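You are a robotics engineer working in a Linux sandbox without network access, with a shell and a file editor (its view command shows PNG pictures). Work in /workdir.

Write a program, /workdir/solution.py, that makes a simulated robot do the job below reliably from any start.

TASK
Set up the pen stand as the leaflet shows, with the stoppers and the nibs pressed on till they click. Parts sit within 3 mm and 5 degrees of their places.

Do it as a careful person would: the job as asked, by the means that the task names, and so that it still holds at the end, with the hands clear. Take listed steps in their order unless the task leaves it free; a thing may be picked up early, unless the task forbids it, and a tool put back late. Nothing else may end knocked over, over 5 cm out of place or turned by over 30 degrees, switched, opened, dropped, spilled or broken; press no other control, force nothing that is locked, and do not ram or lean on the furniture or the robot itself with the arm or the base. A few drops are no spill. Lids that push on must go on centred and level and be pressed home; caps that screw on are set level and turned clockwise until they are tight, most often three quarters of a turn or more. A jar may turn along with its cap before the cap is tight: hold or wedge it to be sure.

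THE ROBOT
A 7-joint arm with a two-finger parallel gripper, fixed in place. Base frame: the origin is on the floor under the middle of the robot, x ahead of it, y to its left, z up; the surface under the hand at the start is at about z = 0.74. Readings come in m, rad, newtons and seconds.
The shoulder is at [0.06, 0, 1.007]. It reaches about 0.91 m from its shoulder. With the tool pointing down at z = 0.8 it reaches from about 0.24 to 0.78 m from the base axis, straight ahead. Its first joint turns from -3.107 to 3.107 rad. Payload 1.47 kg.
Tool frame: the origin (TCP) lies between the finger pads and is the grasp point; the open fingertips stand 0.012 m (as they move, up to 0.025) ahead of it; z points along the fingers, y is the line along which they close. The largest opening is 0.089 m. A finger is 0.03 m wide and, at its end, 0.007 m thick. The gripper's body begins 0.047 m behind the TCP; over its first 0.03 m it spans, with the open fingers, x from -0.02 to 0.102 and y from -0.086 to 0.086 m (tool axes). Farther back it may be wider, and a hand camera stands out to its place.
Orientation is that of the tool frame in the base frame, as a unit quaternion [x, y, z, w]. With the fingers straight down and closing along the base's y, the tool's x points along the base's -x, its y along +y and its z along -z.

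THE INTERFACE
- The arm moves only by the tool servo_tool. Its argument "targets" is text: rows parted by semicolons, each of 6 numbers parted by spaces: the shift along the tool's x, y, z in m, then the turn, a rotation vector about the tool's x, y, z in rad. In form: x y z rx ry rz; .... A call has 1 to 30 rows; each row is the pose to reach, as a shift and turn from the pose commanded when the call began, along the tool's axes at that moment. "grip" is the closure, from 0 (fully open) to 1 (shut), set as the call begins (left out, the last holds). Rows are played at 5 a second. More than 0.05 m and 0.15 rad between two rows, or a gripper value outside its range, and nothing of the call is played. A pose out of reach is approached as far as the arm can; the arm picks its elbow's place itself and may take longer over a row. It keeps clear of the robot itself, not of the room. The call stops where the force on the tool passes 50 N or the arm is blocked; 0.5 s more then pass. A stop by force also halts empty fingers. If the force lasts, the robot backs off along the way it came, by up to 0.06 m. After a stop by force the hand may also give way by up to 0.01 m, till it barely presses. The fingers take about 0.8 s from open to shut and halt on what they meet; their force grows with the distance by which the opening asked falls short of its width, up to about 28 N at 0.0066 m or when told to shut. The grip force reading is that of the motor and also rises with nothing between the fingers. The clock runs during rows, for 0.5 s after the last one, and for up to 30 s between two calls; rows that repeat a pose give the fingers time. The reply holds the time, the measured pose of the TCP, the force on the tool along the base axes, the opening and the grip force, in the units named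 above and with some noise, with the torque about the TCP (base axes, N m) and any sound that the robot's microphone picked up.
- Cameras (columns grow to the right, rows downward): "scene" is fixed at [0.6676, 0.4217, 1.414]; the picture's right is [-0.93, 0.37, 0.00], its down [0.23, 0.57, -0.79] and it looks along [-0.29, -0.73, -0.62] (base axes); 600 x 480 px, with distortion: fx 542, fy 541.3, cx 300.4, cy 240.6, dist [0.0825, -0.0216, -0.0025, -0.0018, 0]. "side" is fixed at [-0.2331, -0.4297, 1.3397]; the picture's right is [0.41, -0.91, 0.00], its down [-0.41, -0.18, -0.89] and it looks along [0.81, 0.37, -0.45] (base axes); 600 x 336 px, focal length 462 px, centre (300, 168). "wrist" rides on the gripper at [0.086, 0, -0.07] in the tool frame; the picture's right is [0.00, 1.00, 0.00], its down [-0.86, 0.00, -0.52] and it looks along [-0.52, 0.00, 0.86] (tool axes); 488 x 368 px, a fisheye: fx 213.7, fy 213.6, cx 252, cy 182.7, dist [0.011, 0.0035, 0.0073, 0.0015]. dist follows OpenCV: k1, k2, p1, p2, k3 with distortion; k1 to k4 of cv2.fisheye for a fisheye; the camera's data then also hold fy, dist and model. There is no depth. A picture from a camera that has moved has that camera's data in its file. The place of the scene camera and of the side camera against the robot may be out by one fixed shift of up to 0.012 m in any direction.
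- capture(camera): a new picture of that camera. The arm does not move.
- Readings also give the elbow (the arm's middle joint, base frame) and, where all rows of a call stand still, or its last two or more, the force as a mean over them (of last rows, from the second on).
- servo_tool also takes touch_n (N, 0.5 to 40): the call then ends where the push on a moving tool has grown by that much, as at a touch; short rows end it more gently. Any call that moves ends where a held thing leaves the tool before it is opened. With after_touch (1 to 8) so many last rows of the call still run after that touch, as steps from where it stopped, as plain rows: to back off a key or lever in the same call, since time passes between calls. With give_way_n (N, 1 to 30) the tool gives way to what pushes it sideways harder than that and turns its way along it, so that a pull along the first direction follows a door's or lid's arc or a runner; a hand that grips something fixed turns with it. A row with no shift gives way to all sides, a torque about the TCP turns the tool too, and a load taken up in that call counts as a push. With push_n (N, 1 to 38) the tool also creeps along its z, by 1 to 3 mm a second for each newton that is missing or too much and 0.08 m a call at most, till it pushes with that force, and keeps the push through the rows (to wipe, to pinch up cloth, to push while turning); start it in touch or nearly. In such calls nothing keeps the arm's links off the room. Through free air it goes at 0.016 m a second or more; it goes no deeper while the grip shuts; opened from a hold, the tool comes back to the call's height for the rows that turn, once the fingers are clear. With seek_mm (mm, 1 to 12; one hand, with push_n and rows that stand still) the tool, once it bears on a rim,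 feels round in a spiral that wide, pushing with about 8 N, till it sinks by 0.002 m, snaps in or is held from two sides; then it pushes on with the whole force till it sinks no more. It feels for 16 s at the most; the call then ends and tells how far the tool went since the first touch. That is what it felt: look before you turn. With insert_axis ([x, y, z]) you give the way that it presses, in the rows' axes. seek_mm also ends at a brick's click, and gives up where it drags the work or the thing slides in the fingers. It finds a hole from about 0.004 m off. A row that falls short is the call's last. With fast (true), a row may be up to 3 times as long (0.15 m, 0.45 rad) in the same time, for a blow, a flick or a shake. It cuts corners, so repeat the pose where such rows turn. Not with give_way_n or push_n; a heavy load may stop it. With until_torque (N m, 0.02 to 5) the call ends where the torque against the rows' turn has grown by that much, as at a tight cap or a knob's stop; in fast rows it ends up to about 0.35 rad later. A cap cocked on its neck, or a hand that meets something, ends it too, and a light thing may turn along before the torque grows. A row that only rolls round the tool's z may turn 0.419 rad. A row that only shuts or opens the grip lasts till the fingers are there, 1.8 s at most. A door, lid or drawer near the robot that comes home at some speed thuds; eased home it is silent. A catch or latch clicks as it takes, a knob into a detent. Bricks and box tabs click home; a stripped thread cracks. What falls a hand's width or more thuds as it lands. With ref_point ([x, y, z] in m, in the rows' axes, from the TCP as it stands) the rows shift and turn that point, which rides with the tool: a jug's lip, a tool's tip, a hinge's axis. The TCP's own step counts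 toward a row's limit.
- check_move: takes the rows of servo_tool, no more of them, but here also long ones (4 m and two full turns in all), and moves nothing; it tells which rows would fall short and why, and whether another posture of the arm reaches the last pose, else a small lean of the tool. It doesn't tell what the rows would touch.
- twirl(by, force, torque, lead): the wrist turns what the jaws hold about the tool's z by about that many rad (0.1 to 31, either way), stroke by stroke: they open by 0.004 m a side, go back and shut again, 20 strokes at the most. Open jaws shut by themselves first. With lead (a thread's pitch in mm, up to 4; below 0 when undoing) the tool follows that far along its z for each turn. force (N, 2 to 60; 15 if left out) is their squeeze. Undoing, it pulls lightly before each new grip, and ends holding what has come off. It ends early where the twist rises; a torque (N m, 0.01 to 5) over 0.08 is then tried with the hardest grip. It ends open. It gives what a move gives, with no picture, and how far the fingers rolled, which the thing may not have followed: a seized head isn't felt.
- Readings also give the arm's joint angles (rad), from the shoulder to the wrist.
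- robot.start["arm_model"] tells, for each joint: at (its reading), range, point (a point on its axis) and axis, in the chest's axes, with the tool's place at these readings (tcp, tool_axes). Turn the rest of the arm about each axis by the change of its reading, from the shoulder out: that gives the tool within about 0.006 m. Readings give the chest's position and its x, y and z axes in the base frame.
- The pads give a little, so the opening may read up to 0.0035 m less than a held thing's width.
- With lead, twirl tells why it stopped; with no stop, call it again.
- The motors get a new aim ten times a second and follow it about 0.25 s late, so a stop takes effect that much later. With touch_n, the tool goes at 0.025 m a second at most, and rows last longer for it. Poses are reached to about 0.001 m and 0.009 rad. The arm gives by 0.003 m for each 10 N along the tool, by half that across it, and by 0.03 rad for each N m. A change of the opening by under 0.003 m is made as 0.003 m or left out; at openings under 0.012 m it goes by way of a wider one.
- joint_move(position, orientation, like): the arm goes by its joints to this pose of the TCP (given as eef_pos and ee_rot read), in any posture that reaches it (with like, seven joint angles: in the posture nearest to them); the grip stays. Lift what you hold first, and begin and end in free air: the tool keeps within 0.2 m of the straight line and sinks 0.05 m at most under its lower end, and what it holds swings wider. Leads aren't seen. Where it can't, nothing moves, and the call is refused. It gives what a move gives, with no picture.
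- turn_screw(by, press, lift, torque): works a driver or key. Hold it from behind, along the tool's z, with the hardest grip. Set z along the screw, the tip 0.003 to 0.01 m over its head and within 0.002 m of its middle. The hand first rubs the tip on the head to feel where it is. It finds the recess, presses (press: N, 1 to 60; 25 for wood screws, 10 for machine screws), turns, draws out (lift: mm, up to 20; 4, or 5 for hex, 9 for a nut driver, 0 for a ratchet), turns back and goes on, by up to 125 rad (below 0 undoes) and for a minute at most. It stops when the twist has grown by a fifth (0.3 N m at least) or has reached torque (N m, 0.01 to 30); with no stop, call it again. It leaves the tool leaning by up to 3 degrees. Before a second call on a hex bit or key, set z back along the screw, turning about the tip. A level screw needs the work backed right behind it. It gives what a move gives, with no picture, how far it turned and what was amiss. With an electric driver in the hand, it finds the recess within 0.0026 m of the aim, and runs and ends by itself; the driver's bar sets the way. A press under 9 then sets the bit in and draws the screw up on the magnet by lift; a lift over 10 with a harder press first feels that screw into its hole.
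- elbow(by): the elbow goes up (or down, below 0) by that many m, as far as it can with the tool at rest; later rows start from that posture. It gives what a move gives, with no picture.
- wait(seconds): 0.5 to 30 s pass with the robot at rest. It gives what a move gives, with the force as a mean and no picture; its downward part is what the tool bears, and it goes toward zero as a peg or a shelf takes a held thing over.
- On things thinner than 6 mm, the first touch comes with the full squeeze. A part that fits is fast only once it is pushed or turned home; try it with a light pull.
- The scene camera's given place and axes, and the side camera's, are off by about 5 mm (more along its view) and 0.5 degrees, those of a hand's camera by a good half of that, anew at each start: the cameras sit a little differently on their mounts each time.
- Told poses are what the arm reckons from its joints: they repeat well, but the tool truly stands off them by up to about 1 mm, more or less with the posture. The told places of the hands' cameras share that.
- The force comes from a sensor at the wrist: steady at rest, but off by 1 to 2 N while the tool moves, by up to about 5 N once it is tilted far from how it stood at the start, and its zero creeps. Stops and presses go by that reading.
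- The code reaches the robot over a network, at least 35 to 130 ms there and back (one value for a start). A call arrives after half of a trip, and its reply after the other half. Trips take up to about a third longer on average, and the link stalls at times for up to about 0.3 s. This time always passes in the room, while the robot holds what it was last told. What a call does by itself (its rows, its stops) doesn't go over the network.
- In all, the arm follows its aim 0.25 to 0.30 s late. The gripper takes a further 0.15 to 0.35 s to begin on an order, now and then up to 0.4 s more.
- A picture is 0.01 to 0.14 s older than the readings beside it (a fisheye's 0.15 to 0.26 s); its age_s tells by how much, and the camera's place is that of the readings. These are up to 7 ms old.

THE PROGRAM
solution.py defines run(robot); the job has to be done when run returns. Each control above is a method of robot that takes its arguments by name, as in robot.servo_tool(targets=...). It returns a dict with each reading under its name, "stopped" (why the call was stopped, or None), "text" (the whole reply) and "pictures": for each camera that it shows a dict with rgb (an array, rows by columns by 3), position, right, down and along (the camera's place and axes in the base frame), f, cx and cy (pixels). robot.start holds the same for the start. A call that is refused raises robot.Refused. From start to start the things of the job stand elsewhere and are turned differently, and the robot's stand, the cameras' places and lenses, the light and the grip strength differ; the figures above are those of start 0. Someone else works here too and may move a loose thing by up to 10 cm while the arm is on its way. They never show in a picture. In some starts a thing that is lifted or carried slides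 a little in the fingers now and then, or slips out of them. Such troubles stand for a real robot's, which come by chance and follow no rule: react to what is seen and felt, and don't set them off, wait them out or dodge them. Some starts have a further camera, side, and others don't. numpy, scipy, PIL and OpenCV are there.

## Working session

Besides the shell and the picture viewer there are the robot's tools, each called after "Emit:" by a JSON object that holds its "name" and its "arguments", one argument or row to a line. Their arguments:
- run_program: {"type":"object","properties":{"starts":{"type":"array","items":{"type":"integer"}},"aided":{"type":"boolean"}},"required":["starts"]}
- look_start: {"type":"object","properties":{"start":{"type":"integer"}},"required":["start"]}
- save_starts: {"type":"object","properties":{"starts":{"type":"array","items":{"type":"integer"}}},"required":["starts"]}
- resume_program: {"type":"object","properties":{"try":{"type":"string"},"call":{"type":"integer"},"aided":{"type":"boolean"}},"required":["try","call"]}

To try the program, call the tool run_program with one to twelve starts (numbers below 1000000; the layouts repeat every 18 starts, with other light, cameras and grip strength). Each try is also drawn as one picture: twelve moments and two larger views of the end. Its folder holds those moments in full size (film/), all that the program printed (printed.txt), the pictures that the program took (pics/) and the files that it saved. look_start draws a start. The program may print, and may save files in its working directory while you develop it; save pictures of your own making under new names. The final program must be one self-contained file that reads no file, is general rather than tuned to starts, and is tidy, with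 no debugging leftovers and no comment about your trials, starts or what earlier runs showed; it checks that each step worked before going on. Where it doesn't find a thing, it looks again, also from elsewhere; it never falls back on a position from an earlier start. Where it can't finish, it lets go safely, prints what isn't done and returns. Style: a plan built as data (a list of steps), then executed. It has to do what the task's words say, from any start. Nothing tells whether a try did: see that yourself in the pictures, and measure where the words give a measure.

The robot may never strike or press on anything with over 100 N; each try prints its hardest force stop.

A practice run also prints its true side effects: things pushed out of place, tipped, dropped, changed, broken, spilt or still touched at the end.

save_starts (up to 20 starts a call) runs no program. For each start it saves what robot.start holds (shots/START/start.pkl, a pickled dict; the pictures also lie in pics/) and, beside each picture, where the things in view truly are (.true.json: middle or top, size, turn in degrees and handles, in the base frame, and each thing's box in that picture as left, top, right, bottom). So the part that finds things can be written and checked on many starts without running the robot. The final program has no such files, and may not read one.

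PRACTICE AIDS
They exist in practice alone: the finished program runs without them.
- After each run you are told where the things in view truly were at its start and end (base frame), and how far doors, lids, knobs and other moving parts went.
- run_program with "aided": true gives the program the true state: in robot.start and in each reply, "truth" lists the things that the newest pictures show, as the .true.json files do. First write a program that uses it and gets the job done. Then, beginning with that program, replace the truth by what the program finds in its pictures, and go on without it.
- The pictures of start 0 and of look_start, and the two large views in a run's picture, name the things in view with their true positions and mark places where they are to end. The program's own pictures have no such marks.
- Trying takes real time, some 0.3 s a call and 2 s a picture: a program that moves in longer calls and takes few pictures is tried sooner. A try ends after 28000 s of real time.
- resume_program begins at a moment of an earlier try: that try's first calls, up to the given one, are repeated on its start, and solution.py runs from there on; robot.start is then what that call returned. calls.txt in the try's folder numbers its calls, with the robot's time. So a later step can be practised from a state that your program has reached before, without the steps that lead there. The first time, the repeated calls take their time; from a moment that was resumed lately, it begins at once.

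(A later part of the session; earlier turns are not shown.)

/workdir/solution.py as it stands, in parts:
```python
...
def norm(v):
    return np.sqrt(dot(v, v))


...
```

Emit:
{"name": "run_program", "arguments": {
  "starts": [340,341,342,343,344,345,346,347,348,349,350,351],
  "aided": false
}}

```text
start 340: the program ran to its end; ended at 458 s after 282 calls; force stops 0; side effects: none; picture: runs/050_start340/film.png
truly, at the start (base frame, m): slate stand base middle [0.648, 0.178, 0.779], turned -86.0 degrees; china inkwell middle [0.624, 0.321, 0.766], turned 71.0 degrees; black pen holder middle [0.653, 0.033, 0.82], turned 94.0 degrees; china inkwell middle [0.766, 0.3, 0.76], turned -85.0 degrees; red pen holder middle [0.703, 0.036, 0.82], turned 94.0 degrees; brass stopper middle [0.486, -0.038, 0.755], turned -90.0 degrees; gilt nib middle [0.553, 0.026, 0.799], turned -86.0 degrees; brass stopper middle [0.515, 0.119, 0.764], turned -161.0 degrees; gilt nib middle [0.603, 0.029, 0.799], turned -86.0 degrees; nib block middle [0.628, 0.031, 0.768], turned -86.0 degrees; brown desk board middle [0.613, 0.175, 0.745], turned -86.0 degrees; leaflet middle [0.886, 0.202, 0.873], turned -89.0 degrees
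truly, at the end (base frame, m): slate stand base middle [0.647, 0.178, 0.779], turned -86.0 degrees; china inkwell middle [0.629, 0.206, 0.776], turned 64.0 degrees; black pen holder middle [0.673, 0.243, 0.838], turned 114.0 degrees; china inkwell middle [0.633, 0.146, 0.776], turned -157.0 degrees; red pen holder middle [0.682, 0.116, 0.838], turned 100.0 degrees; brass stopper middle [0.633, 0.146, 0.8], turned 121.0 degrees; gilt nib middle [0.682, 0.116, 0.913], turned -85.0 degrees; brass stopper middle [0.629, 0.206, 0.8], turned -155.0 degrees; gilt nib middle [0.673, 0.243, 0.913], turned -86.0 degrees; nib block middle [0.628, 0.031, 0.768], turned -86.0 degrees; brown desk board middle [0.613, 0.175, 0.745], turned -86.0 degrees
The pen stand is set up.

start 341: the program ran to its end; ended at 418 s after 258 calls; force stops 0; side effects: none; picture: runs/050_start341/film.png
truly, at the start (base frame, m): slate stand base middle [0.69, 0.273, 0.778], turned 180.0 degrees; china inkwell middle [0.446, 0.321, 0.761], turned 75.0 degrees; black pen holder middle [0.655, 0.098, 0.82], turned 94.0 degrees; china inkwell middle [0.68, 0.387, 0.766], turned 94.0 degrees; red pen holder middle [0.705, 0.101, 0.82], turned 94.0 degrees; brass stopper middle [0.699, 0.176, 0.764], turned 66.0 degrees; gilt nib middle [0.555, 0.091, 0.799], turned -86.0 degrees; brass stopper middle [0.559, 0.296, 0.764], turned 2.0 degrees; gilt nib middle [0.605, 0.094, 0.799], turned -86.0 degrees; nib block middle [0.63, 0.096, 0.768], turned -86.0 degrees; brown desk board middle [0.615, 0.24, 0.745], turned -86.0 degrees
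truly, at the end (base frame, m): slate stand base middle [0.691, 0.272, 0.778], turned 180.0 degrees; china inkwell middle [0.661, 0.288, 0.776], turned 27.0 degrees; black pen holder middle [0.756, 0.241, 0.836], turned 103.0 degrees; china inkwell middle [0.721, 0.287, 0.775], turned 87.0 degrees; red pen holder middle [0.628, 0.243, 0.839], turned 109.0 degrees; brass stopper middle [0.721, 0.287, 0.798], turned 71.0 degrees; gilt nib middle [0.629, 0.243, 0.913], turned 180.0 degrees; brass stopper middle [0.662, 0.288, 0.8], turned -2.0 degrees; gilt nib middle [0.757, 0.242, 0.911], turned -180.0 degrees; nib block middle [0.63, 0.096, 0.768], turned -86.0 degrees; brown desk board middle [0.615, 0.24, 0.745], turned -86.0 degrees
The pen stand is set up.

start 342: the program ran to its end; ended at 440 s after 243 calls; force stops 0; side effects: none; picture: runs/050_start342/film.png
truly, at the start (base frame, m): slate stand base middle [0.592, -0.115, 0.779], turned 132.0 degrees; china inkwell middle [0.717, -0.08, 0.766], turned 95.0 degrees; black pen holder middle [0.453, -0.23, 0.82], turned 48.0 degrees; china inkwell middle [0.427, -0.035, 0.766], turned 60.0 degrees; red pen holder middle [0.49, -0.263, 0.82], turned 48.0 degrees; brass stopper middle [0.573, -0.245, 0.764], turned -41.0 degrees; gilt nib middle [0.379, -0.163, 0.799], turned -132.0 degrees; brass stopper middle [0.504, 0.003, 0.764], turned 4.0 degrees; gilt nib middle [0.416, -0.196, 0.799], turned -132.0 degrees; nib block middle [0.434, -0.213, 0.768], turned -132.0 degrees; brown desk board middle [0.528, -0.102, 0.745], turned -132.0 degrees; leaflet middle [0.741, -0.335, 0.873], turned -124.0 degrees
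truly, at the end (base frame, m): slate stand base middle [0.592, -0.114, 0.779], turned 132.0 degrees; china inkwell middle [0.584, -0.081, 0.776], turned 96.0 degrees; black pen holder middle [0.613, -0.182, 0.838], turned 62.0 degrees; china inkwell middle [0.624, -0.125, 0.776], turned 56.0 degrees; red pen holder middle [0.527, -0.087, 0.838], turned 66.0 degrees; brass stopper middle [0.624, -0.125, 0.8], turned -28.0 degrees; gilt nib middle [0.527, -0.087, 0.913], turned 131.0 degrees; brass stopper middle [0.584, -0.081, 0.8], turned -3.0 degrees; gilt nib middle [0.613, -0.182, 0.913], turned 133.0 degrees; brown desk board middle [0.528, -0.102, 0.745], turned -132.0 degrees; nib block middle [0.434, -0.213, 0.768], turned -132.0 degrees
Looking again: the inkwell is not where it was
The pen stand is set up.

start 343: the program ran to its end; ended at 438 s after 272 calls; force stops 0; side effects: none; picture: runs/050_start343/film.png
truly, at the start (base frame, m): slate stand base middle [0.66, 0.152, 0.779], turned 90.0 degrees; china inkwell middle [0.659, 0.279, 0.766], turned -174.0 degrees; black pen holder middle [0.647, 0.031, 0.82], turned 90.0 degrees; china inkwell middle [0.736, 0.304, 0.766], turned -48.0 degrees; red pen holder middle [0.697, 0.031, 0.82], turned 90.0 degrees; brass stopper middle [0.451, 0.336, 0.752], turned 71.0 degrees; gilt nib middle [0.547, 0.031, 0.799], turned -90.0 degrees; brass stopper middle [0.513, 0.153, 0.764], turned -179.0 degrees; gilt nib middle [0.597, 0.031, 0.799], turned -90.0 degrees; nib block middle [0.622, 0.031, 0.768], turned -90.0 degrees; brown desk board middle [0.617, 0.176, 0.745], turned -90.0 degrees
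truly, at the end (base frame, m): slate stand base middle [0.66, 0.152, 0.779], turned 90.0 degrees; china inkwell middle [0.675, 0.123, 0.776], turned 171.0 degrees; black pen holder middle [0.629, 0.088, 0.838], turned 95.0 degrees; china inkwell middle [0.675, 0.182, 0.776], turned -33.0 degrees; red pen holder middle [0.629, 0.216, 0.838], turned 105.0 degrees; brass stopper middle [0.675, 0.182, 0.8], turned -180.0 degrees; gilt nib middle [0.629, 0.216, 0.913], turned 90.0 degrees; brass stopper middle [0.675, 0.123, 0.8], turned 174.0 degrees; gilt nib middle [0.629, 0.088, 0.913], turned 90.0 degrees; nib block middle [0.622, 0.031, 0.768], turned -90.0 degrees; brown desk board middle [0.617, 0.176, 0.745], turned -90.0 degrees
The pen stand is set up.

start 344: the program ran to its end; ended at 441 s after 261 calls; force stops 0; side effects: none; picture: runs/050_start344/film.png
truly, at the start (base frame, m): slate stand base middle [0.636, 0.315, 0.779], turned -89.0 degrees; china inkwell middle [0.773, 0.442, 0.76], turned 85.0 degrees; black pen holder middle [0.634, 0.17, 0.82], turned 91.0 degrees; china inkwell middle [0.641, 0.463, 0.766], turned 80.0 degrees; red pen holder middle [0.684, 0.171, 0.82], turned 91.0 degrees; brass stopper middle [0.475, 0.279, 0.764], turned 149.0 degrees; gilt nib middle [0.534, 0.168, 0.799], turned -89.0 degrees; brass stopper middle [0.531, 0.334, 0.764], turned 121.0 degrees; gilt nib middle [0.584, 0.169, 0.799], turned -89.0 degrees; nib block middle [0.609, 0.17, 0.768], turned -89.0 degrees; brown desk board middle [0.601, 0.315, 0.745], turned -89.0 degrees
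truly, at the end (base frame, m): slate stand base middle [0.636, 0.315, 0.779], turned -89.0 degrees; china inkwell middle [0.62, 0.285, 0.776], turned -163.0 degrees; black pen holder middle [0.665, 0.379, 0.838], turned -104.0 degrees; china inkwell middle [0.619, 0.345, 0.776], turned 72.0 degrees; red pen holder middle [0.667, 0.251, 0.838], turned 96.0 degrees; brass stopper middle [0.62, 0.285, 0.8], turned 137.0 degrees; gilt nib middle [0.667, 0.251, 0.913], turned -87.0 degrees; brass stopper middle [0.619, 0.345, 0.8], turned 116.0 degrees; gilt nib middle [0.665, 0.379, 0.913], turned -89.0 degrees; nib block middle [0.609, 0.17, 0.768], turned -89.0 degrees; brown desk board middle [0.601, 0.315, 0.745], turned -89.0 degrees
The pen stand is set up.

start 345: the program ran to its end; ended at 334 s after 213 calls; force stops 0; side effects: none; picture: runs/050_start345/film.png
truly, at the start (base frame, m): slate stand base middle [0.535, 0.233, 0.779], turned 7.0 degrees; china inkwell middle [0.382, 0.254, 0.766], turned -73.0 degrees; black pen holder middle [0.55, 0.141, 0.82], turned 100.0 degrees; china inkwell middle [0.483, 0.408, 0.766], turned -45.0 degrees; red pen holder middle [0.599, 0.15, 0.82], turned 100.0 degrees; brass stopper middle [0.395, 0.186, 0.764], turned -90.0 degrees; gilt nib middle [0.452, 0.124, 0.799], turned -80.0 degrees; brass stopper middle [0.426, 0.328, 0.764], turned -28.0 degrees; gilt nib middle [0.501, 0.133, 0.799], turned -80.0 degrees; nib block middle [0.525, 0.137, 0.768], turned -80.0 degrees; brown desk board middle [0.496, 0.279, 0.745], turned -80.0 degrees; leaflet middle [0.819, 0.191, 0.873], turned -94.0 degrees
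truly, at the end (base frame, m): slate stand base middle [0.535, 0.233, 0.779], turned 7.0 degrees; china inkwell middle [0.506, 0.213, 0.776], turned -87.0 degrees; black pen holder middle [0.467, 0.254, 0.838], turned 116.0 degrees; china inkwell middle [0.566, 0.22, 0.776], turned -54.0 degrees; red pen holder middle [0.594, 0.271, 0.838], turned 112.0 degrees; brass stopper middle [0.506, 0.213, 0.8], turned -94.0 degrees; gilt nib middle [0.594, 0.271, 0.913], turned 7.0 degrees; brass stopper middle [0.566, 0.22, 0.8], turned -49.0 degrees; gilt nib middle [0.467, 0.254, 0.913], turned 8.0 degrees; nib block middle [0.525, 0.137, 0.768], turned -81.0 degrees; brown desk board middle [0.496, 0.279, 0.745], turned -80.0 degrees; leaflet middle [0.819, 0.191, 0.873], turned -94.0 degrees
The pen stand is set up.

start 346: the program ran to its end; ended at 452 s after 262 calls; force stops 0; side effects: none; picture: runs/050_start346/film.png
truly, at the start (base frame, m): slate stand base middle [0.643, 0.1, 0.779], turned 91.0 degrees; china inkwell middle [0.775, 0.048, 0.76], turned 126.0 degrees; black pen holder middle [0.639, -0.022, 0.82], turned 90.0 degrees; china inkwell middle [0.498, 0.255, 0.766], turned 145.0 degrees; red pen holder middle [0.689, -0.022, 0.82], turned 90.0 degrees; brass stopper middle [0.595, 0.279, 0.764], turned -13.0 degrees; gilt nib middle [0.539, -0.022, 0.799], turned -90.0 degrees; brass stopper middle [0.529, 0.135, 0.764], turned 100.0 degrees; gilt nib middle [0.589, -0.022, 0.799], turned -90.0 degrees; nib block middle [0.614, -0.022, 0.768], turned -90.0 degrees
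truly, at the end (base frame, m): slate stand base middle [0.643, 0.1, 0.779], turned 91.0 degrees; china inkwell middle [0.658, 0.13, 0.776], turned 155.0 degrees; black pen holder middle [0.613, 0.035, 0.838], turned 90.0 degrees; china inkwell middle [0.659, 0.069, 0.776], turned 119.0 degrees; red pen holder middle [0.612, 0.163, 0.838], turned 106.0 degrees; brass stopper middle [0.658, 0.13, 0.8], turned -34.0 degrees; gilt nib middle [0.612, 0.163, 0.913], turned 97.0 degrees; brass stopper middle [0.659, 0.069, 0.8], turned 87.0 degrees; gilt nib middle [0.613, 0.035, 0.913], turned 91.0 degrees; brown desk board middle [0.609, 0.123, 0.745], turned -90.0 degrees; nib block middle [0.614, -0.022, 0.768], turned -90.0 degrees
The pen stand is set up.

start 347: the program ran to its end; ended at 389 s after 239 calls; force stops 0; side effects: none; picture: runs/050_start347/film.png
truly, at the start (base frame, m): slate stand base middle [0.633, 0.28, 0.779], turned -62.0 degrees; china inkwell middle [0.491, 0.19, 0.766], turned 170.0 degrees; black pen holder middle [0.658, 0.051, 0.82], turned 97.0 degrees; china inkwell middle [0.497, 0.315, 0.766], turned 55.0 degrees; red pen holder middle [0.707, 0.057, 0.82], turned 97.0 degrees; brass stopper middle [0.506, 0.039, 0.764], turned 5.0 degrees; gilt nib middle [0.558, 0.04, 0.799], turned -83.0 degrees; brass stopper middle [0.557, 0.139, 0.764], turned -101.0 degrees; gilt nib middle [0.608, 0.046, 0.799], turned -83.0 degrees; nib block middle [0.633, 0.048, 0.768], turned -83.0 degrees; clear pane middle [0.605, -0.445, 0.777], turned -90.0 degrees; clear pane middle [0.647, -0.445, 0.777], turned -90.0 degrees; clear pane middle [0.689, -0.445, 0.777], turned -90.0 degrees
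truly, at the end (base frame, m): slate stand base middle [0.633, 0.28, 0.779], turned -62.0 degrees; china inkwell middle [0.633, 0.246, 0.776], turned 123.0 degrees; black pen holder middle [0.63, 0.351, 0.838], turned 123.0 degrees; china inkwell middle [0.605, 0.299, 0.776], turned 49.0 degrees; red pen holder middle [0.689, 0.237, 0.838], turned 113.0 degrees; brass stopper middle [0.633, 0.246, 0.8], turned 23.0 degrees; gilt nib middle [0.689, 0.237, 0.913], turned -62.0 degrees; brass stopper middle [0.605, 0.299, 0.8], turned -84.0 degrees; gilt nib middle [0.63, 0.351, 0.913], turned -63.0 degrees; nib block middle [0.633, 0.048, 0.768], turned -83.0 degrees; brown desk board middle [0.611, 0.192, 0.745], turned -83.0 degrees
The pen stand is set up.

start 348: the program ran to its end; ended at 539 s after 295 calls; force stops 0; side effects: none; picture: runs/050_start348/film.png
truly, at the start (base frame, m): slate stand base middle [0.625, -0.122, 0.779], turned -144.0 degrees; china inkwell middle [0.44, 0.026, 0.76], turned -139.0 degrees; black pen holder middle [0.492, -0.198, 0.82], turned 47.0 degrees; china inkwell middle [0.72, -0.018, 0.766], turned 47.0 degrees; red pen holder middle [0.529, -0.232, 0.82], turned 47.0 degrees; brass stopper middle [0.782, -0.053, 0.756], turned 140.0 degrees; gilt nib middle [0.419, -0.13, 0.799], turned -133.0 degrees; brass stopper middle [0.539, -0.029, 0.764], turned 78.0 degrees; gilt nib middle [0.455, -0.164, 0.799], turned -133.0 degrees; brown desk board middle [0.568, -0.071, 0.745], turned -133.0 degrees; nib block middle [0.474, -0.181, 0.768], turned -133.0 degrees
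truly, at the end (base frame, m): slate stand base middle [0.625, -0.122, 0.779], turned -144.0 degrees; china inkwell middle [0.591, -0.127, 0.776], turned -10.0 degrees; black pen holder middle [0.694, -0.109, 0.838], turned 62.0 degrees; china inkwell middle [0.639, -0.092, 0.776], turned 36.0 degrees; red pen holder middle [0.59, -0.184, 0.838], turned 56.0 degrees; brass stopper middle [0.591, -0.127, 0.8], turned 90.0 degrees; gilt nib middle [0.59, -0.184, 0.913], turned -144.0 degrees; brass stopper middle [0.639, -0.092, 0.8], turned 69.0 degrees; gilt nib middle [0.694, -0.109, 0.913], turned -145.0 degrees; brown desk board middle [0.568, -0.071, 0.745], turned -133.0 degrees; nib block middle [0.473, -0.181, 0.768], turned -133.0 degrees
Looking again: the stopper did not stay as it was put down
Looking again: the stopper is not where it was
The pen stand is set up.

start 349: the program ran to its end; ended at 744 s after 398 calls; force stops 0; side effects: none; picture: runs/050_start349/film.png
truly, at the start (base frame, m): slate stand base middle [0.634, 0.353, 0.779], turned -82.0 degrees; china inkwell middle [0.762, 0.308, 0.761], turned 93.0 degrees; black pen holder middle [0.649, 0.209, 0.82], turned 98.0 degrees; china inkwell middle [0.75, 0.485, 0.761], turned -66.0 degrees; red pen holder middle [0.698, 0.216, 0.82], turned 98.0 degrees; brass stopper middle [0.609, 0.504, 0.764], turned -161.0 degrees; gilt nib middle [0.55, 0.195, 0.799], turned -82.0 degrees; brass stopper middle [0.522, 0.315, 0.764], turned -76.0 degrees; gilt nib middle [0.599, 0.202, 0.799], turned -82.0 degrees; brown desk board middle [0.599, 0.348, 0.745], turned -82.0 degrees
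truly, at the end (base frame, m): slate stand base middle [0.634, 0.353, 0.779], turned -82.0 degrees; china inkwell middle [0.613, 0.381, 0.776], turned 87.0 degrees; black pen holder middle [0.654, 0.421, 0.838], turned 113.0 degrees; china inkwell middle [0.621, 0.322, 0.776], turned 53.0 degrees; red pen holder middle [0.672, 0.294, 0.838], turned 108.0 degrees; brass stopper middle [0.621, 0.322, 0.8], turned -168.0 degrees; gilt nib middle [0.672, 0.294, 0.913], turned -82.0 degrees; brass stopper middle [0.613, 0.381, 0.8], turned -74.0 degrees; gilt nib middle [0.654, 0.421, 0.913], turned -81.0 degrees; nib block middle [0.624, 0.205, 0.768], turned -82.0 degrees; brown desk board middle [0.599, 0.349, 0.745], turned -82.0 degrees
Looking again: the inkwell did not stay as it was put down
Looking again: the inkwell is no longer between the fingers
The pen stand is set up.

start 350: the program ran to its end; ended at 558 s after 319 calls; force stops 0; side effects: none; picture: runs/050_start350/film.png
truly, at the start (base frame, m): slate stand base middle [0.611, 0.213, 0.779], turned -91.0 degrees; china inkwell middle [0.59, 0.338, 0.766], turned 166.0 degrees; black pen holder middle [0.604, 0.068, 0.82], turned 89.0 degrees; china inkwell middle [0.687, 0.346, 0.766], turned -174.0 degrees; red pen holder middle [0.654, 0.067, 0.82], turned 89.0 degrees; brass stopper middle [0.416, 0.359, 0.751], turned 24.0 degrees; gilt nib middle [0.504, 0.069, 0.799], turned -91.0 degrees; brass stopper middle [0.475, 0.155, 0.764], turned -19.0 degrees; gilt nib middle [0.554, 0.069, 0.799], turned -91.0 degrees; clear pane middle [0.555, -0.445, 0.777], turned -90.0 degrees; clear pane middle [0.597, -0.445, 0.777], turned -90.0 degrees; clear pane middle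 [0.639, -0.445, 0.777], turned -90.0 degrees; nib block middle [0.579, 0.068, 0.768], turned -91.0 degrees
truly, at the end (base frame, m): slate stand base middle [0.611, 0.213, 0.779], turned -91.0 degrees; china inkwell middle [0.595, 0.243, 0.776], turned 154.0 degrees; black pen holder middle [0.642, 0.276, 0.838], turned 103.0 degrees; china inkwell middle [0.594, 0.183, 0.776], turned -171.0 degrees; red pen holder middle [0.64, 0.148, 0.838], turned 99.0 degrees; brass stopper middle [0.594, 0.183, 0.8], turned 13.0 degrees; gilt nib middle [0.64, 0.148, 0.913], turned -90.0 degrees; brass stopper middle [0.595, 0.243, 0.8], turned -18.0 degrees; gilt nib middle [0.642, 0.276, 0.913], turned -89.0 degrees; nib block middle [0.579, 0.068, 0.768], turned -91.0 degrees; brown desk board middle [0.576, 0.213, 0.745], turned -91.0 degrees
Looking again: the stopper is no longer between the fingers
The pen stand is set up.

start 351: the program ran to its end; ended at 419 s after 243 calls; force stops 0; side effects: none; picture: runs/050_start351/film.png
truly, at the start (base frame, m): slate stand base middle [0.652, 0.112, 0.779], turned -179.0 degrees; china inkwell middle [0.446, 0.227, 0.76], turned 105.0 degrees; black pen holder middle [0.653, 0.002, 0.82], turned 92.0 degrees; china inkwell middle [0.598, 0.316, 0.766], turned 18.0 degrees; red pen holder middle [0.703, 0.004, 0.82], turned 92.0 degrees; brass stopper middle [0.502, 0.142, 0.764], turned -51.0 degrees; gilt nib middle [0.553, 0.0, 0.799], turned -88.0 degrees; brass stopper middle [0.621, 0.235, 0.764], turned 27.0 degrees; gilt nib middle [0.603, 0.001, 0.799], turned -88.0 degrees; brown desk board middle [0.618, 0.147, 0.745], turned -88.0 degrees; nib block middle [0.628, 0.002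, 0.768], turned -88.0 degrees
truly, at the end (base frame, m): slate stand base middle [0.652, 0.111, 0.779], turned -179.0 degrees; china inkwell middle [0.622, 0.127, 0.776], turned -160.0 degrees; black pen holder middle [0.717, 0.082, 0.838], turned 95.0 degrees; china inkwell middle [0.682, 0.127, 0.776], turned -1.0 degrees; red pen holder middle [0.588, 0.081, 0.838], turned 100.0 degrees; brass stopper middle [0.622, 0.127, 0.8], turned -62.0 degrees; gilt nib middle [0.588, 0.081, 0.913], turned 179.0 degrees; brass stopper middle [0.682, 0.127, 0.8], turned 13.0 degrees; gilt nib middle [0.717, 0.082, 0.913], turned 180.0 degrees; nib block middle [0.628, 0.002, 0.768], turned -88.0 degrees; brown desk board middle [0.618, 0.146, 0.745], turned -88.0 degrees
The pen stand is set up.
```

```bash
cd /workdir && cat dev/fin.py | head -50; timeout 120 python3 dev/fin.py 050; for d in runs/050_*; do echo -n "$d "; grep -c -i "snap\|click" $d/calls.txt; done; ls runs/050_start349; head -c 600 runs/050_start349/calls.txt
```

```text
exec(open('dev/lib.py').read())
for f in sorted(sum([glob.glob('runs/%s*/shots.pkl'%p) for p in sys.argv[1:]],[])):
    D=pickle.load(open(f,'rb')); T={}
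    for c in D['log'][-5:]:
        by={}
        for t in c['truth'] or []: by.setdefault(t['name'],[]).append(t)
        for k,v in by.items():
            if len(v)>=len(T.get(k,[])): T[k]=v
    b=T['slate stand base'][0]; R=turn(b['yaw']*DEG*Z); s=f[5:17]+' L%d'%(int(f.split('start')[1].split('/')[0])%18)
    for n in ('china inkwell','brass stopper','black pen holder','red pen holder','gilt nib'):
        for t in T.get(n,[]):
            p=(np.array(t['centre'])-b['centre'])@R/MM
            e=norm(np.array([abs(p[0]),p[1]])-((30,-16) if n[:2] in('ch','br') else (64,30)))
            s+=' %s %.1f/%g'%(n.split()[-1][:3],e,t['tilt'])
            if 'nib' in n: s+='/y%.0f'%(wrap((t['yaw']-b['yaw'])*DEG)/DEG)
    print(s)
runs/050_start340 0
runs/050_start341 0
runs/050_start342 0
runs/050_start343 0
runs/050_start344 0
runs/050_start345 0
runs/050_start346 0
runs/050_start347 0
runs/050_start348 0
runs/050_start349 0
runs/050_start350 0
runs/050_start351 0
calls.txt
film
film.png
pics
printed.txt
solution.py
1 3.5 s servo_tool
2 4.4 s elbow
3 4.5 s capture
4 5.7 s servo_tool
5 8.9 s servo_tool
6 9.1 s capture
7 13.2 s servo_tool
8 13.3 s capture
9 17.4 s servo_tool
10 18.9 s elbow
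11 19.0 s capture
12 23.1 s servo_tool
13 23.2 s capture
14 40.2 s servo_tool
15 47.2 s servo_tool
16 48.0 s servo_tool
17 48.2 s capture
18 49.8 s servo_tool
19 50.9 s servo_tool
20 51.9 s servo_tool
21 54.0 s servo_tool
22 56.0 s servo_tool
23 58.0 s servo_tool
24 58.2 s capture
25 65.9 s servo_tool
26 69.0 s servo_tool
27 69.9 s elbow
28 70.1 s capture
29 71.6 s servo_tool
30 74.2 s servo_tool
31 75.4 s servo_tool
32 
```

View /workdir/runs/050_start349/film.png

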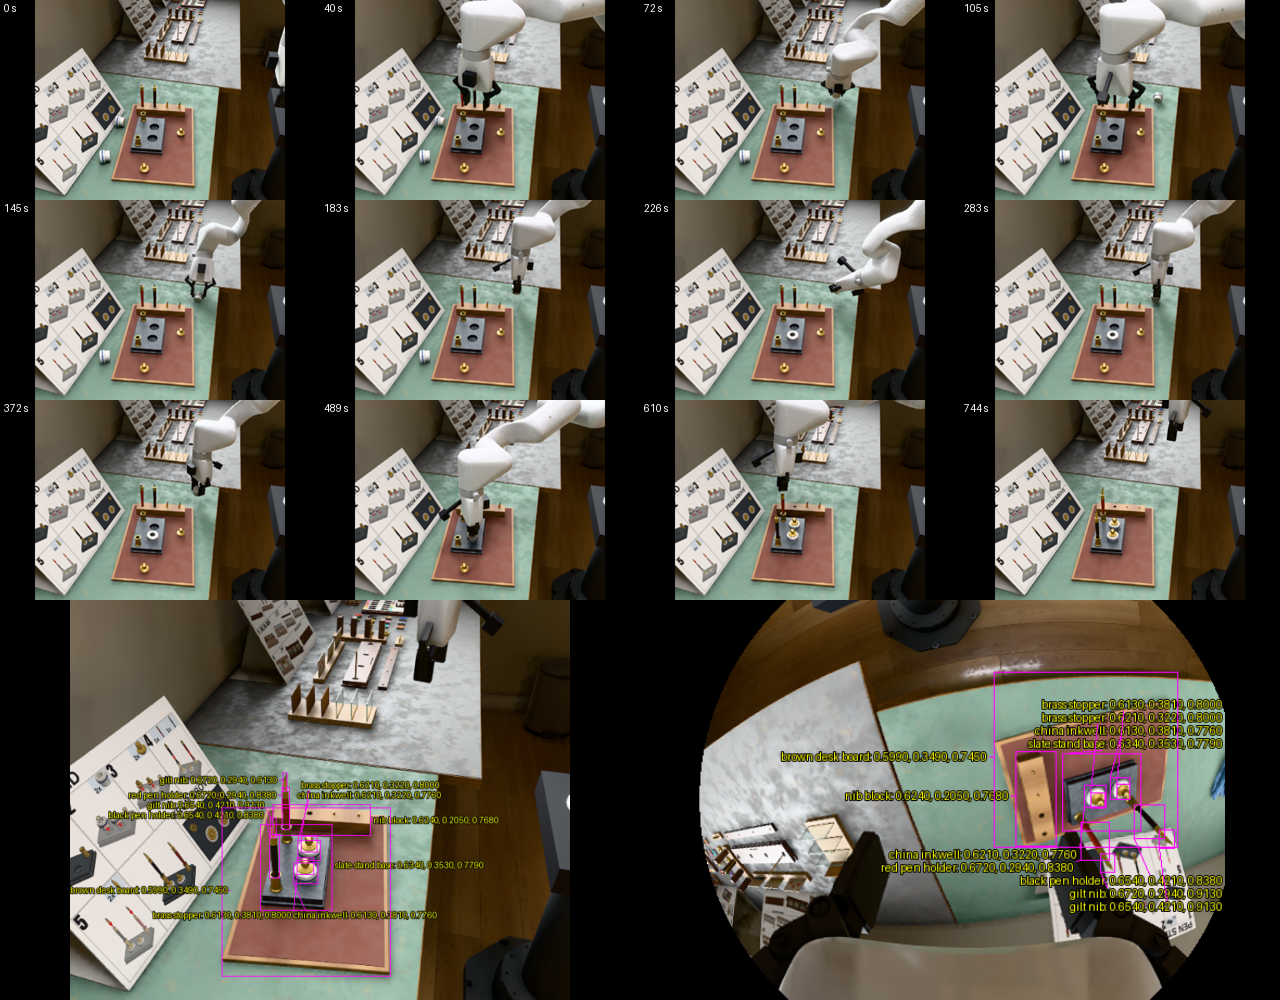

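View /workdir/runs/050_start341/film.png

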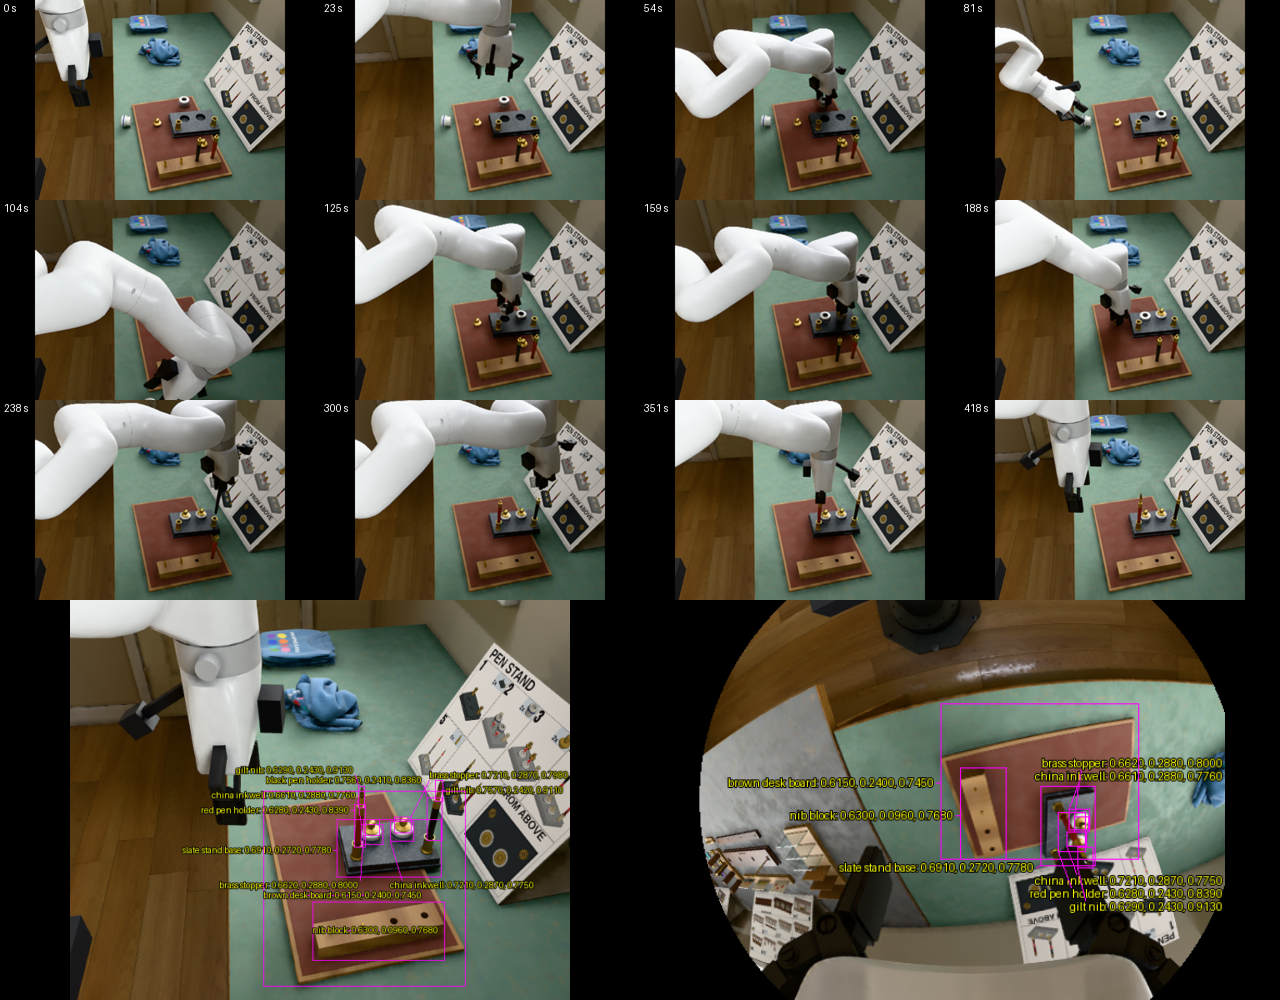

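```bash
cd /workdir && cat > /tmp/m.py <<'E'
import numpy as np
# base xyz yaw | inkwells | stoppers | black | red | nibs
D={
340:([647,178,779,-86],[[629,206,776],[633,146,776]],[[633,146,800],[629,206,800]],[673,243,838],[682,116,838],[[682,116,913],[673,243,913]]),
341:([691,272,778,180],[[661,288,776],[721,287,775]],[[721,287,798],[662,288,800]],[756,241,836],[628,243,839],[[629,243,913],[757,242,911]]),
342:([592,-114,779,132],[[584,-81,776],[624,-125,776]],[[624,-125,800],[584,-81,800]],[613,-182,838],[527,-87,838],[[527,-87,913],[613,-182,913]]),
343:([660,152,779,90],[[675,123,776],[675,182,776]],[[675,182,800],[675,123,800]],[629,88,838],[629,216,838],[[629,216,913],[629,88,913]]),
344:([636,315,779,-89],[[620,285,776],[619,345,776]],[[620,285,800],[619,345,800]],[665,379,838],[667,251,838],[[667,251,913],[665,379,913]]),
345:([535,233,779,7],[[506,213,776],[566,220,776]],[[506,213,800],[566,220,800]],[467,254,838],[594,271,838],[[594,271,913],[467,254,913]]),
346:([643,100,779,91],[[658,130,776],[659,69,776]],[[658,130,800],[659,69,800]],[613,35,838],[612,163,838],[[612,163,913],[613,35,913]]),
347:([633,280,779,-62],[[633,246,776],[605,299,776]],[[633,246,800],[605,299,800]],[630,351,838],[689,237,838],[[689,237,913],[630,351,913]]),
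348:([625,-122,779,-144],[[591,-127,776],[639,-92,776]],[[591,-127,800],[639,-92,800]],[694,-109,838],[590,-184,838],[[590,-184,913],[694,-109,913]]),
349:([634,353,779,-82],[[613,381,776],[621,322,776]],[[621,322,800],[613,381,800]],[654,421,838],[672,294,838],[[672,294,913],[654,421,913]]),
350:([611,213,779,-91],[[595,243,776],[594,183,776]],[[594,183,800],[595,243,800]],[642,276,838],[640,148,838],[[640,148,913],[642,276,913]]),
351:([652,111,779,-179],[[622,127,776],[682,127,776]],[[622,127,800],[682,127,800]],[717,82,838],[588,81,838],[[588,81,913],[717,82,913]]),
}
from scipy.spatial.transform import Rotation as Ro
for s,(b,i,st,k,r,n) in D.items():
    R=Ro.from_euler('z',b[3],degrees=True).as_matrix()
    if s==341: R=Ro.from_euler('y',1.1,degrees=True).as_matrix()@R
    L=lambda p:(np.array(p)-b[:3])@R
    def e(p,x,y,z,sym=True):
        q=L(p)
        if sym:q[0]=abs(q[0])
        return np.linalg.norm(q-(x,y,z))
    E=[e(p,30,-16,-3) for p in i]+[e(p,30,-16,21) for p in st]+[e(k,-64,30,59,False),e(r,64,30,59,False)]+[e(p,64,30,134) for p in n]
    print(s,' '.join('%.1f'%v for v in E),'max %.1f'%max(E))
E
python3 /tmp/m.py; cmp solution.py runs/050_start340/solution.py && echo same
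```

```text
340 0.8 1.0 1.0 0.8 1.1 0.7 0.7 1.1 max 1.1
341 0.4 1.2 1.2 0.7 1.0 1.3 1.2 0.6 max 1.3
342 0.2 0.6 0.6 0.2 0.6 0.5 0.5 0.6 max 0.6
343 1.4 1.0 1.0 1.4 1.0 1.0 1.0 1.0 max 1.4
344 0.6 0.6 0.6 0.6 0.5 0.5 0.5 0.5 max 0.6
345 1.3 1.1 1.3 1.1 1.3 1.0 1.0 1.3 max 1.3
346 0.5 1.4 0.5 1.4 1.2 0.5 0.5 1.2 max 1.4
347 0.0 0.2 0.0 0.2 0.7 0.8 0.8 0.7 max 0.8
348 0.4 1.0 0.4 1.0 0.5 0.9 0.9 0.5 max 1.0
349 1.1 1.6 1.6 1.1 0.9 0.6 0.6 0.9 max 1.6
350 0.6 0.6 0.6 0.6 0.5 0.5 0.5 0.5 max 0.6
351 0.6 0.6 0.6 0.6 0.5 1.2 1.2 0.5 max 1.2
same
```

Emit:
{"name": "run_program", "arguments": {
  "starts": [352,353,354,355,356,357],
  "aided": false
}}

```text
start 352: the program ran to its end; ended at 437 s after 266 calls; force stops 0; side effects: none; picture: runs/051_start352/film.png
truly, at the start (base frame, m): slate stand base middle [0.548, 0.205, 0.779], turned -90.0 degrees; china inkwell middle [0.485, 0.369, 0.766], turned -132.0 degrees; black pen holder middle [0.543, 0.06, 0.82], turned 90.0 degrees; china inkwell middle [0.676, 0.359, 0.76], turned -130.0 degrees; red pen holder middle [0.593, 0.06, 0.82], turned 90.0 degrees; brass stopper middle [0.642, 0.252, 0.764], turned 172.0 degrees; gilt nib middle [0.443, 0.06, 0.799], turned -90.0 degrees; brass stopper middle [0.425, 0.24, 0.764], turned -75.0 degrees; gilt nib middle [0.493, 0.06, 0.799], turned -90.0 degrees; brown desk board middle [0.513, 0.205, 0.745], turned -90.0 degrees; nib block middle [0.518, 0.06, 0.768], turned -90.0 degrees
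truly, at the end (base frame, m): slate stand base middle [0.548, 0.205, 0.779], turned -90.0 degrees; china inkwell middle [0.531, 0.235, 0.776], turned -144.0 degrees; black pen holder middle [0.577, 0.269, 0.838], turned 109.0 degrees; china inkwell middle [0.531, 0.175, 0.776], turned -166.0 degrees; red pen holder middle [0.578, 0.141, 0.838], turned 100.0 degrees; brass stopper middle [0.531, 0.175, 0.8], turned 166.0 degrees; gilt nib middle [0.578, 0.141, 0.913], turned -89.0 degrees; brass stopper middle [0.531, 0.235, 0.8], turned -82.0 degrees; gilt nib middle [0.577, 0.269, 0.913], turned -89.0 degrees; nib block middle [0.518, 0.06, 0.768], turned -90.0 degrees; brown desk board middle [0.513, 0.205, 0.745], turned -90.0 degrees; leaflet middle [0.808, 0.212, 0.873], turned -86.0 degrees
The pen stand is set up.

start 353: the program ran to its end; ended at 1730 s after 539 calls; force stops 0; side effects: ps stopper0 on the floor; picture: runs/051_start353/film.png
truly, at the start (base frame, m): slate stand base middle [0.577, 0.197, 0.779], turned 6.0 degrees; china inkwell middle [0.583, 0.379, 0.766], turned -68.0 degrees; black pen holder middle [0.548, 0.078, 0.82], turned 91.0 degrees; china inkwell middle [0.351, 0.21, 0.76], turned 102.0 degrees; red pen holder middle [0.598, 0.079, 0.82], turned 91.0 degrees; brass stopper middle [0.346, 0.373, 0.752], turned -73.0 degrees; gilt nib middle [0.448, 0.077, 0.799], turned -89.0 degrees; brass stopper middle [0.457, 0.318, 0.764], turned -115.0 degrees; gilt nib middle [0.498, 0.078, 0.799], turned -89.0 degrees; nib block middle [0.523, 0.078, 0.768], turned -89.0 degrees; clear pane middle [0.505, -0.395, 0.777], turned -90.0 degrees; clear pane middle [0.547, -0.395, 0.777], turned -90.0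 degrees; clear pane middle [0.589, -0.395, 0.777], turned -90.0 degrees; backing board middle [0.63, -0.395, 0.777], turned -90.0 degrees; slotted pane stand middle [0.608, -0.395, 0.748], turned -90.0 degrees; brown desk board middle [0.517, 0.223, 0.745], turned -89.0 degrees
truly, at the end (base frame, m): slate stand base middle [0.577, 0.197, 0.779], turned 6.0 degrees; china inkwell middle [0.549, 0.177, 0.776], turned -82.0 degrees; black pen holder middle [0.51, 0.219, 0.838], turned 107.0 degrees; china inkwell middle [0.608, 0.184, 0.776], turned 137.0 degrees; red pen holder middle [0.637, 0.233, 0.838], turned 102.0 degrees; brass stopper middle [0.446, 0.308, 0.014], turned -154.0 degrees; gilt nib middle [0.637, 0.233, 0.913], turned 5.0 degrees; brass stopper middle [0.549, 0.177, 0.8], turned -139.0 degrees; gilt nib middle [0.51, 0.219, 0.913], turned 1.0 degrees; nib block middle [0.523, 0.078, 0.768], turned -89.0 degrees; brown desk board middle [0.517, 0.223, 0.745], turned -89.0 degrees
Looking again: the inkwell is not where it was
Looking again: the stopper is no longer between the fingers
Looking again: no stopper is in sight
Looking again: no stopper is in sight
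Looking again: no stopper is in sight
Looking again: no stopper is in sight
Looking again: no stopper is in sight
Looking again: no stopper is in sight
Looking again: no stopper is in sight
Looking again: no stopper is in sight
Not done: right stopper

start 354: the program ran to its end; ended at 426 s after 268 calls; force stops 0; side effects: none; picture: runs/051_start354/film.png
truly, at the start (base frame, m): slate stand base middle [0.639, 0.213, 0.779], turned -100.0 degrees; china inkwell middle [0.641, 0.377, 0.766], turned -96.0 degrees; black pen holder middle [0.609, 0.071, 0.82], turned 80.0 degrees; china inkwell middle [0.744, 0.342, 0.766], turned 174.0 degrees; red pen holder middle [0.658, 0.062, 0.82], turned 80.0 degrees; brass stopper middle [0.459, 0.376, 0.752], turned -75.0 degrees; gilt nib middle [0.51, 0.088, 0.799], turned -100.0 degrees; brass stopper middle [0.511, 0.163, 0.764], turned 104.0 degrees; gilt nib middle [0.559, 0.079, 0.799], turned -100.0 degrees; nib block middle [0.584, 0.075, 0.768], turned -100.0 degrees; brown desk board middle [0.604, 0.219, 0.745], turned -100.0 degrees
truly, at the end (base frame, m): slate stand base middle [0.639, 0.213, 0.779], turned -100.0 degrees; china inkwell middle [0.628, 0.245, 0.776], turned -108.0 degrees; black pen holder middle [0.679, 0.27, 0.838], turned 101.0 degrees; china inkwell middle [0.617, 0.185, 0.776], turned -165.0 degrees; red pen holder middle [0.657, 0.144, 0.838], turned 90.0 degrees; brass stopper middle [0.617, 0.185, 0.8], turned -124.0 degrees; gilt nib middle [0.657, 0.144, 0.913], turned -100.0 degrees; brass stopper middle [0.628, 0.245, 0.8], turned 106.0 degrees; gilt nib middle [0.679, 0.27, 0.913], turned -100.0 degrees; nib block middle [0.584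, 0.075, 0.768], turned -100.0 degrees; brown desk board middle [0.604, 0.219, 0.745], turned -100.0 degrees
The pen stand is set up.

start 355: the program ran to its end; ended at 423 s after 249 calls; force stops 0; side effects: none; picture: runs/051_start355/film.png
truly, at the start (base frame, m): slate stand base middle [0.494, 0.218, 0.779], turned -83.0 degrees; china inkwell middle [0.348, 0.354, 0.766], turned 104.0 degrees; black pen holder middle [0.508, 0.074, 0.82], turned 97.0 degrees; china inkwell middle [0.441, 0.372, 0.766], turned 10.0 degrees; red pen holder middle [0.557, 0.08, 0.82], turned 97.0 degrees; brass stopper middle [0.291, 0.192, 0.752], turned 103.0 degrees; gilt nib middle [0.408, 0.061, 0.799], turned -83.0 degrees; brass stopper middle [0.398, 0.267, 0.764], turned -142.0 degrees; gilt nib middle [0.458, 0.067, 0.799], turned -83.0 degrees; brown desk board middle [0.459, 0.214, 0.745], turned -83.0 degrees; nib block middle [0.483, 0.07, 0.768], turned -83.0 degrees; leaflet middle [0.774, 0.279, 0.873], turned -88.0 degrees
truly, at the end (base frame, m): slate stand base middle [0.494, 0.218, 0.779], turned -83.0 degrees; china inkwell middle [0.481, 0.186, 0.776], turned 105.0 degrees; black pen holder middle [0.515, 0.285, 0.838], turned 122.0 degrees; china inkwell middle [0.474, 0.245, 0.776], turned -3.0 degrees; red pen holder middle [0.532, 0.159, 0.838], turned 107.0 degrees; brass stopper middle [0.481, 0.186, 0.8], turned 76.0 degrees; gilt nib middle [0.532, 0.159, 0.913], turned -84.0 degrees; brass stopper middle [0.474, 0.245, 0.8], turned -150.0 degrees; gilt nib middle [0.515, 0.285, 0.913], turned -82.0 degrees; nib block middle [0.483, 0.07, 0.768], turned -83.0 degrees; brown desk board middle [0.459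, 0.214, 0.745], turned -83.0 degrees; leaflet middle [0.774, 0.279, 0.873], turned -88.0 degrees
The pen stand is set up.

start 356: the program ran to its end; ended at 546 s after 304 calls; force stops 0; side effects: none; picture: runs/051_start356/film.png
truly, at the start (base frame, m): slate stand base middle [0.598, 0.158, 0.779], turned -90.0 degrees; china inkwell middle [0.724, 0.258, 0.76], turned -51.0 degrees; black pen holder middle [0.592, 0.013, 0.82], turned 90.0 degrees; china inkwell middle [0.389, 0.158, 0.76], turned -104.0 degrees; red pen holder middle [0.642, 0.013, 0.82], turned 90.0 degrees; brass stopper middle [0.496, 0.313, 0.764], turned 72.0 degrees; gilt nib middle [0.492, 0.014, 0.799], turned -90.0 degrees; brass stopper middle [0.493, 0.106, 0.764], turned -149.0 degrees; gilt nib middle [0.542, 0.014, 0.799], turned -90.0 degrees; nib block middle [0.567, 0.014, 0.768], turned -90.0 degrees
truly, at the end (base frame, m): slate stand base middle [0.598, 0.158, 0.779], turned -90.0 degrees; china inkwell middle [0.581, 0.128, 0.776], turned 72.0 degrees; black pen holder middle [0.628, 0.222, 0.838], turned 109.0 degrees; china inkwell middle [0.582, 0.188, 0.776], turned -172.0 degrees; red pen holder middle [0.627, 0.094, 0.838], turned 99.0 degrees; brass stopper middle [0.581, 0.128, 0.8], turned 56.0 degrees; gilt nib middle [0.627, 0.094, 0.913], turned -91.0 degrees; brass stopper middle [0.582, 0.188, 0.8], turned -157.0 degrees; gilt nib middle [0.628, 0.222, 0.913], turned -94.0 degrees; nib block middle [0.567, 0.014, 0.768], turned -90.0 degrees; brown desk board middle [0.563, 0.159, 0.745], turned -90.0 degrees
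Looking again: the inkwell is no longer between the fingers
Looking again: the stopper is not where it was
The pen stand is set up.

start 357: the program ran to its end; ended at 424 s after 245 calls; force stops 0; side effects: none; picture: runs/051_start357/film.png
truly, at the start (base frame, m): slate stand base middle [0.595, 0.221, 0.779], turned -93.0 degrees; china inkwell middle [0.386, 0.202, 0.761], turned -93.0 degrees; black pen holder middle [0.582, 0.077, 0.82], turned 87.0 degrees; china inkwell middle [0.689, 0.345, 0.766], turned 121.0 degrees; red pen holder middle [0.632, 0.074, 0.82], turned 87.0 degrees; brass stopper middle [0.457, 0.34, 0.764], turned -177.0 degrees; gilt nib middle [0.482, 0.082, 0.799], turned -93.0 degrees; brass stopper middle [0.495, 0.244, 0.764], turned -29.0 degrees; gilt nib middle [0.532, 0.079, 0.799], turned -93.0 degrees; nib block middle [0.557, 0.078, 0.768], turned -93.0 degrees; brown desk board middle [0.56, 0.223, 0.745], turned -93.0 degrees; leaflet middle [0.858, 0.228, 0.873], turned -92.0 degrees
truly, at the end (base frame, m): slate stand base middle [0.595, 0.221, 0.779], turned -93.0 degrees; china inkwell middle [0.577, 0.192, 0.776], turned -176.0 degrees; black pen holder middle [0.628, 0.283, 0.838], turned 106.0 degrees; china inkwell middle [0.58, 0.252, 0.776], turned 117.0 degrees; red pen holder middle [0.621, 0.155, 0.838], turned 96.0 degrees; brass stopper middle [0.577, 0.192, 0.8], turned 159.0 degrees; gilt nib middle [0.621, 0.155, 0.913], turned -93.0 degrees; brass stopper middle [0.58, 0.252, 0.8], turned -31.0 degrees; gilt nib middle [0.628, 0.283, 0.913], turned -89.0 degrees; nib block middle [0.557, 0.078, 0.768], turned -93.0 degrees; brown desk board middle [0.56,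 0.223, 0.745], turned -93.0 degrees
The pen stand is set up.
```

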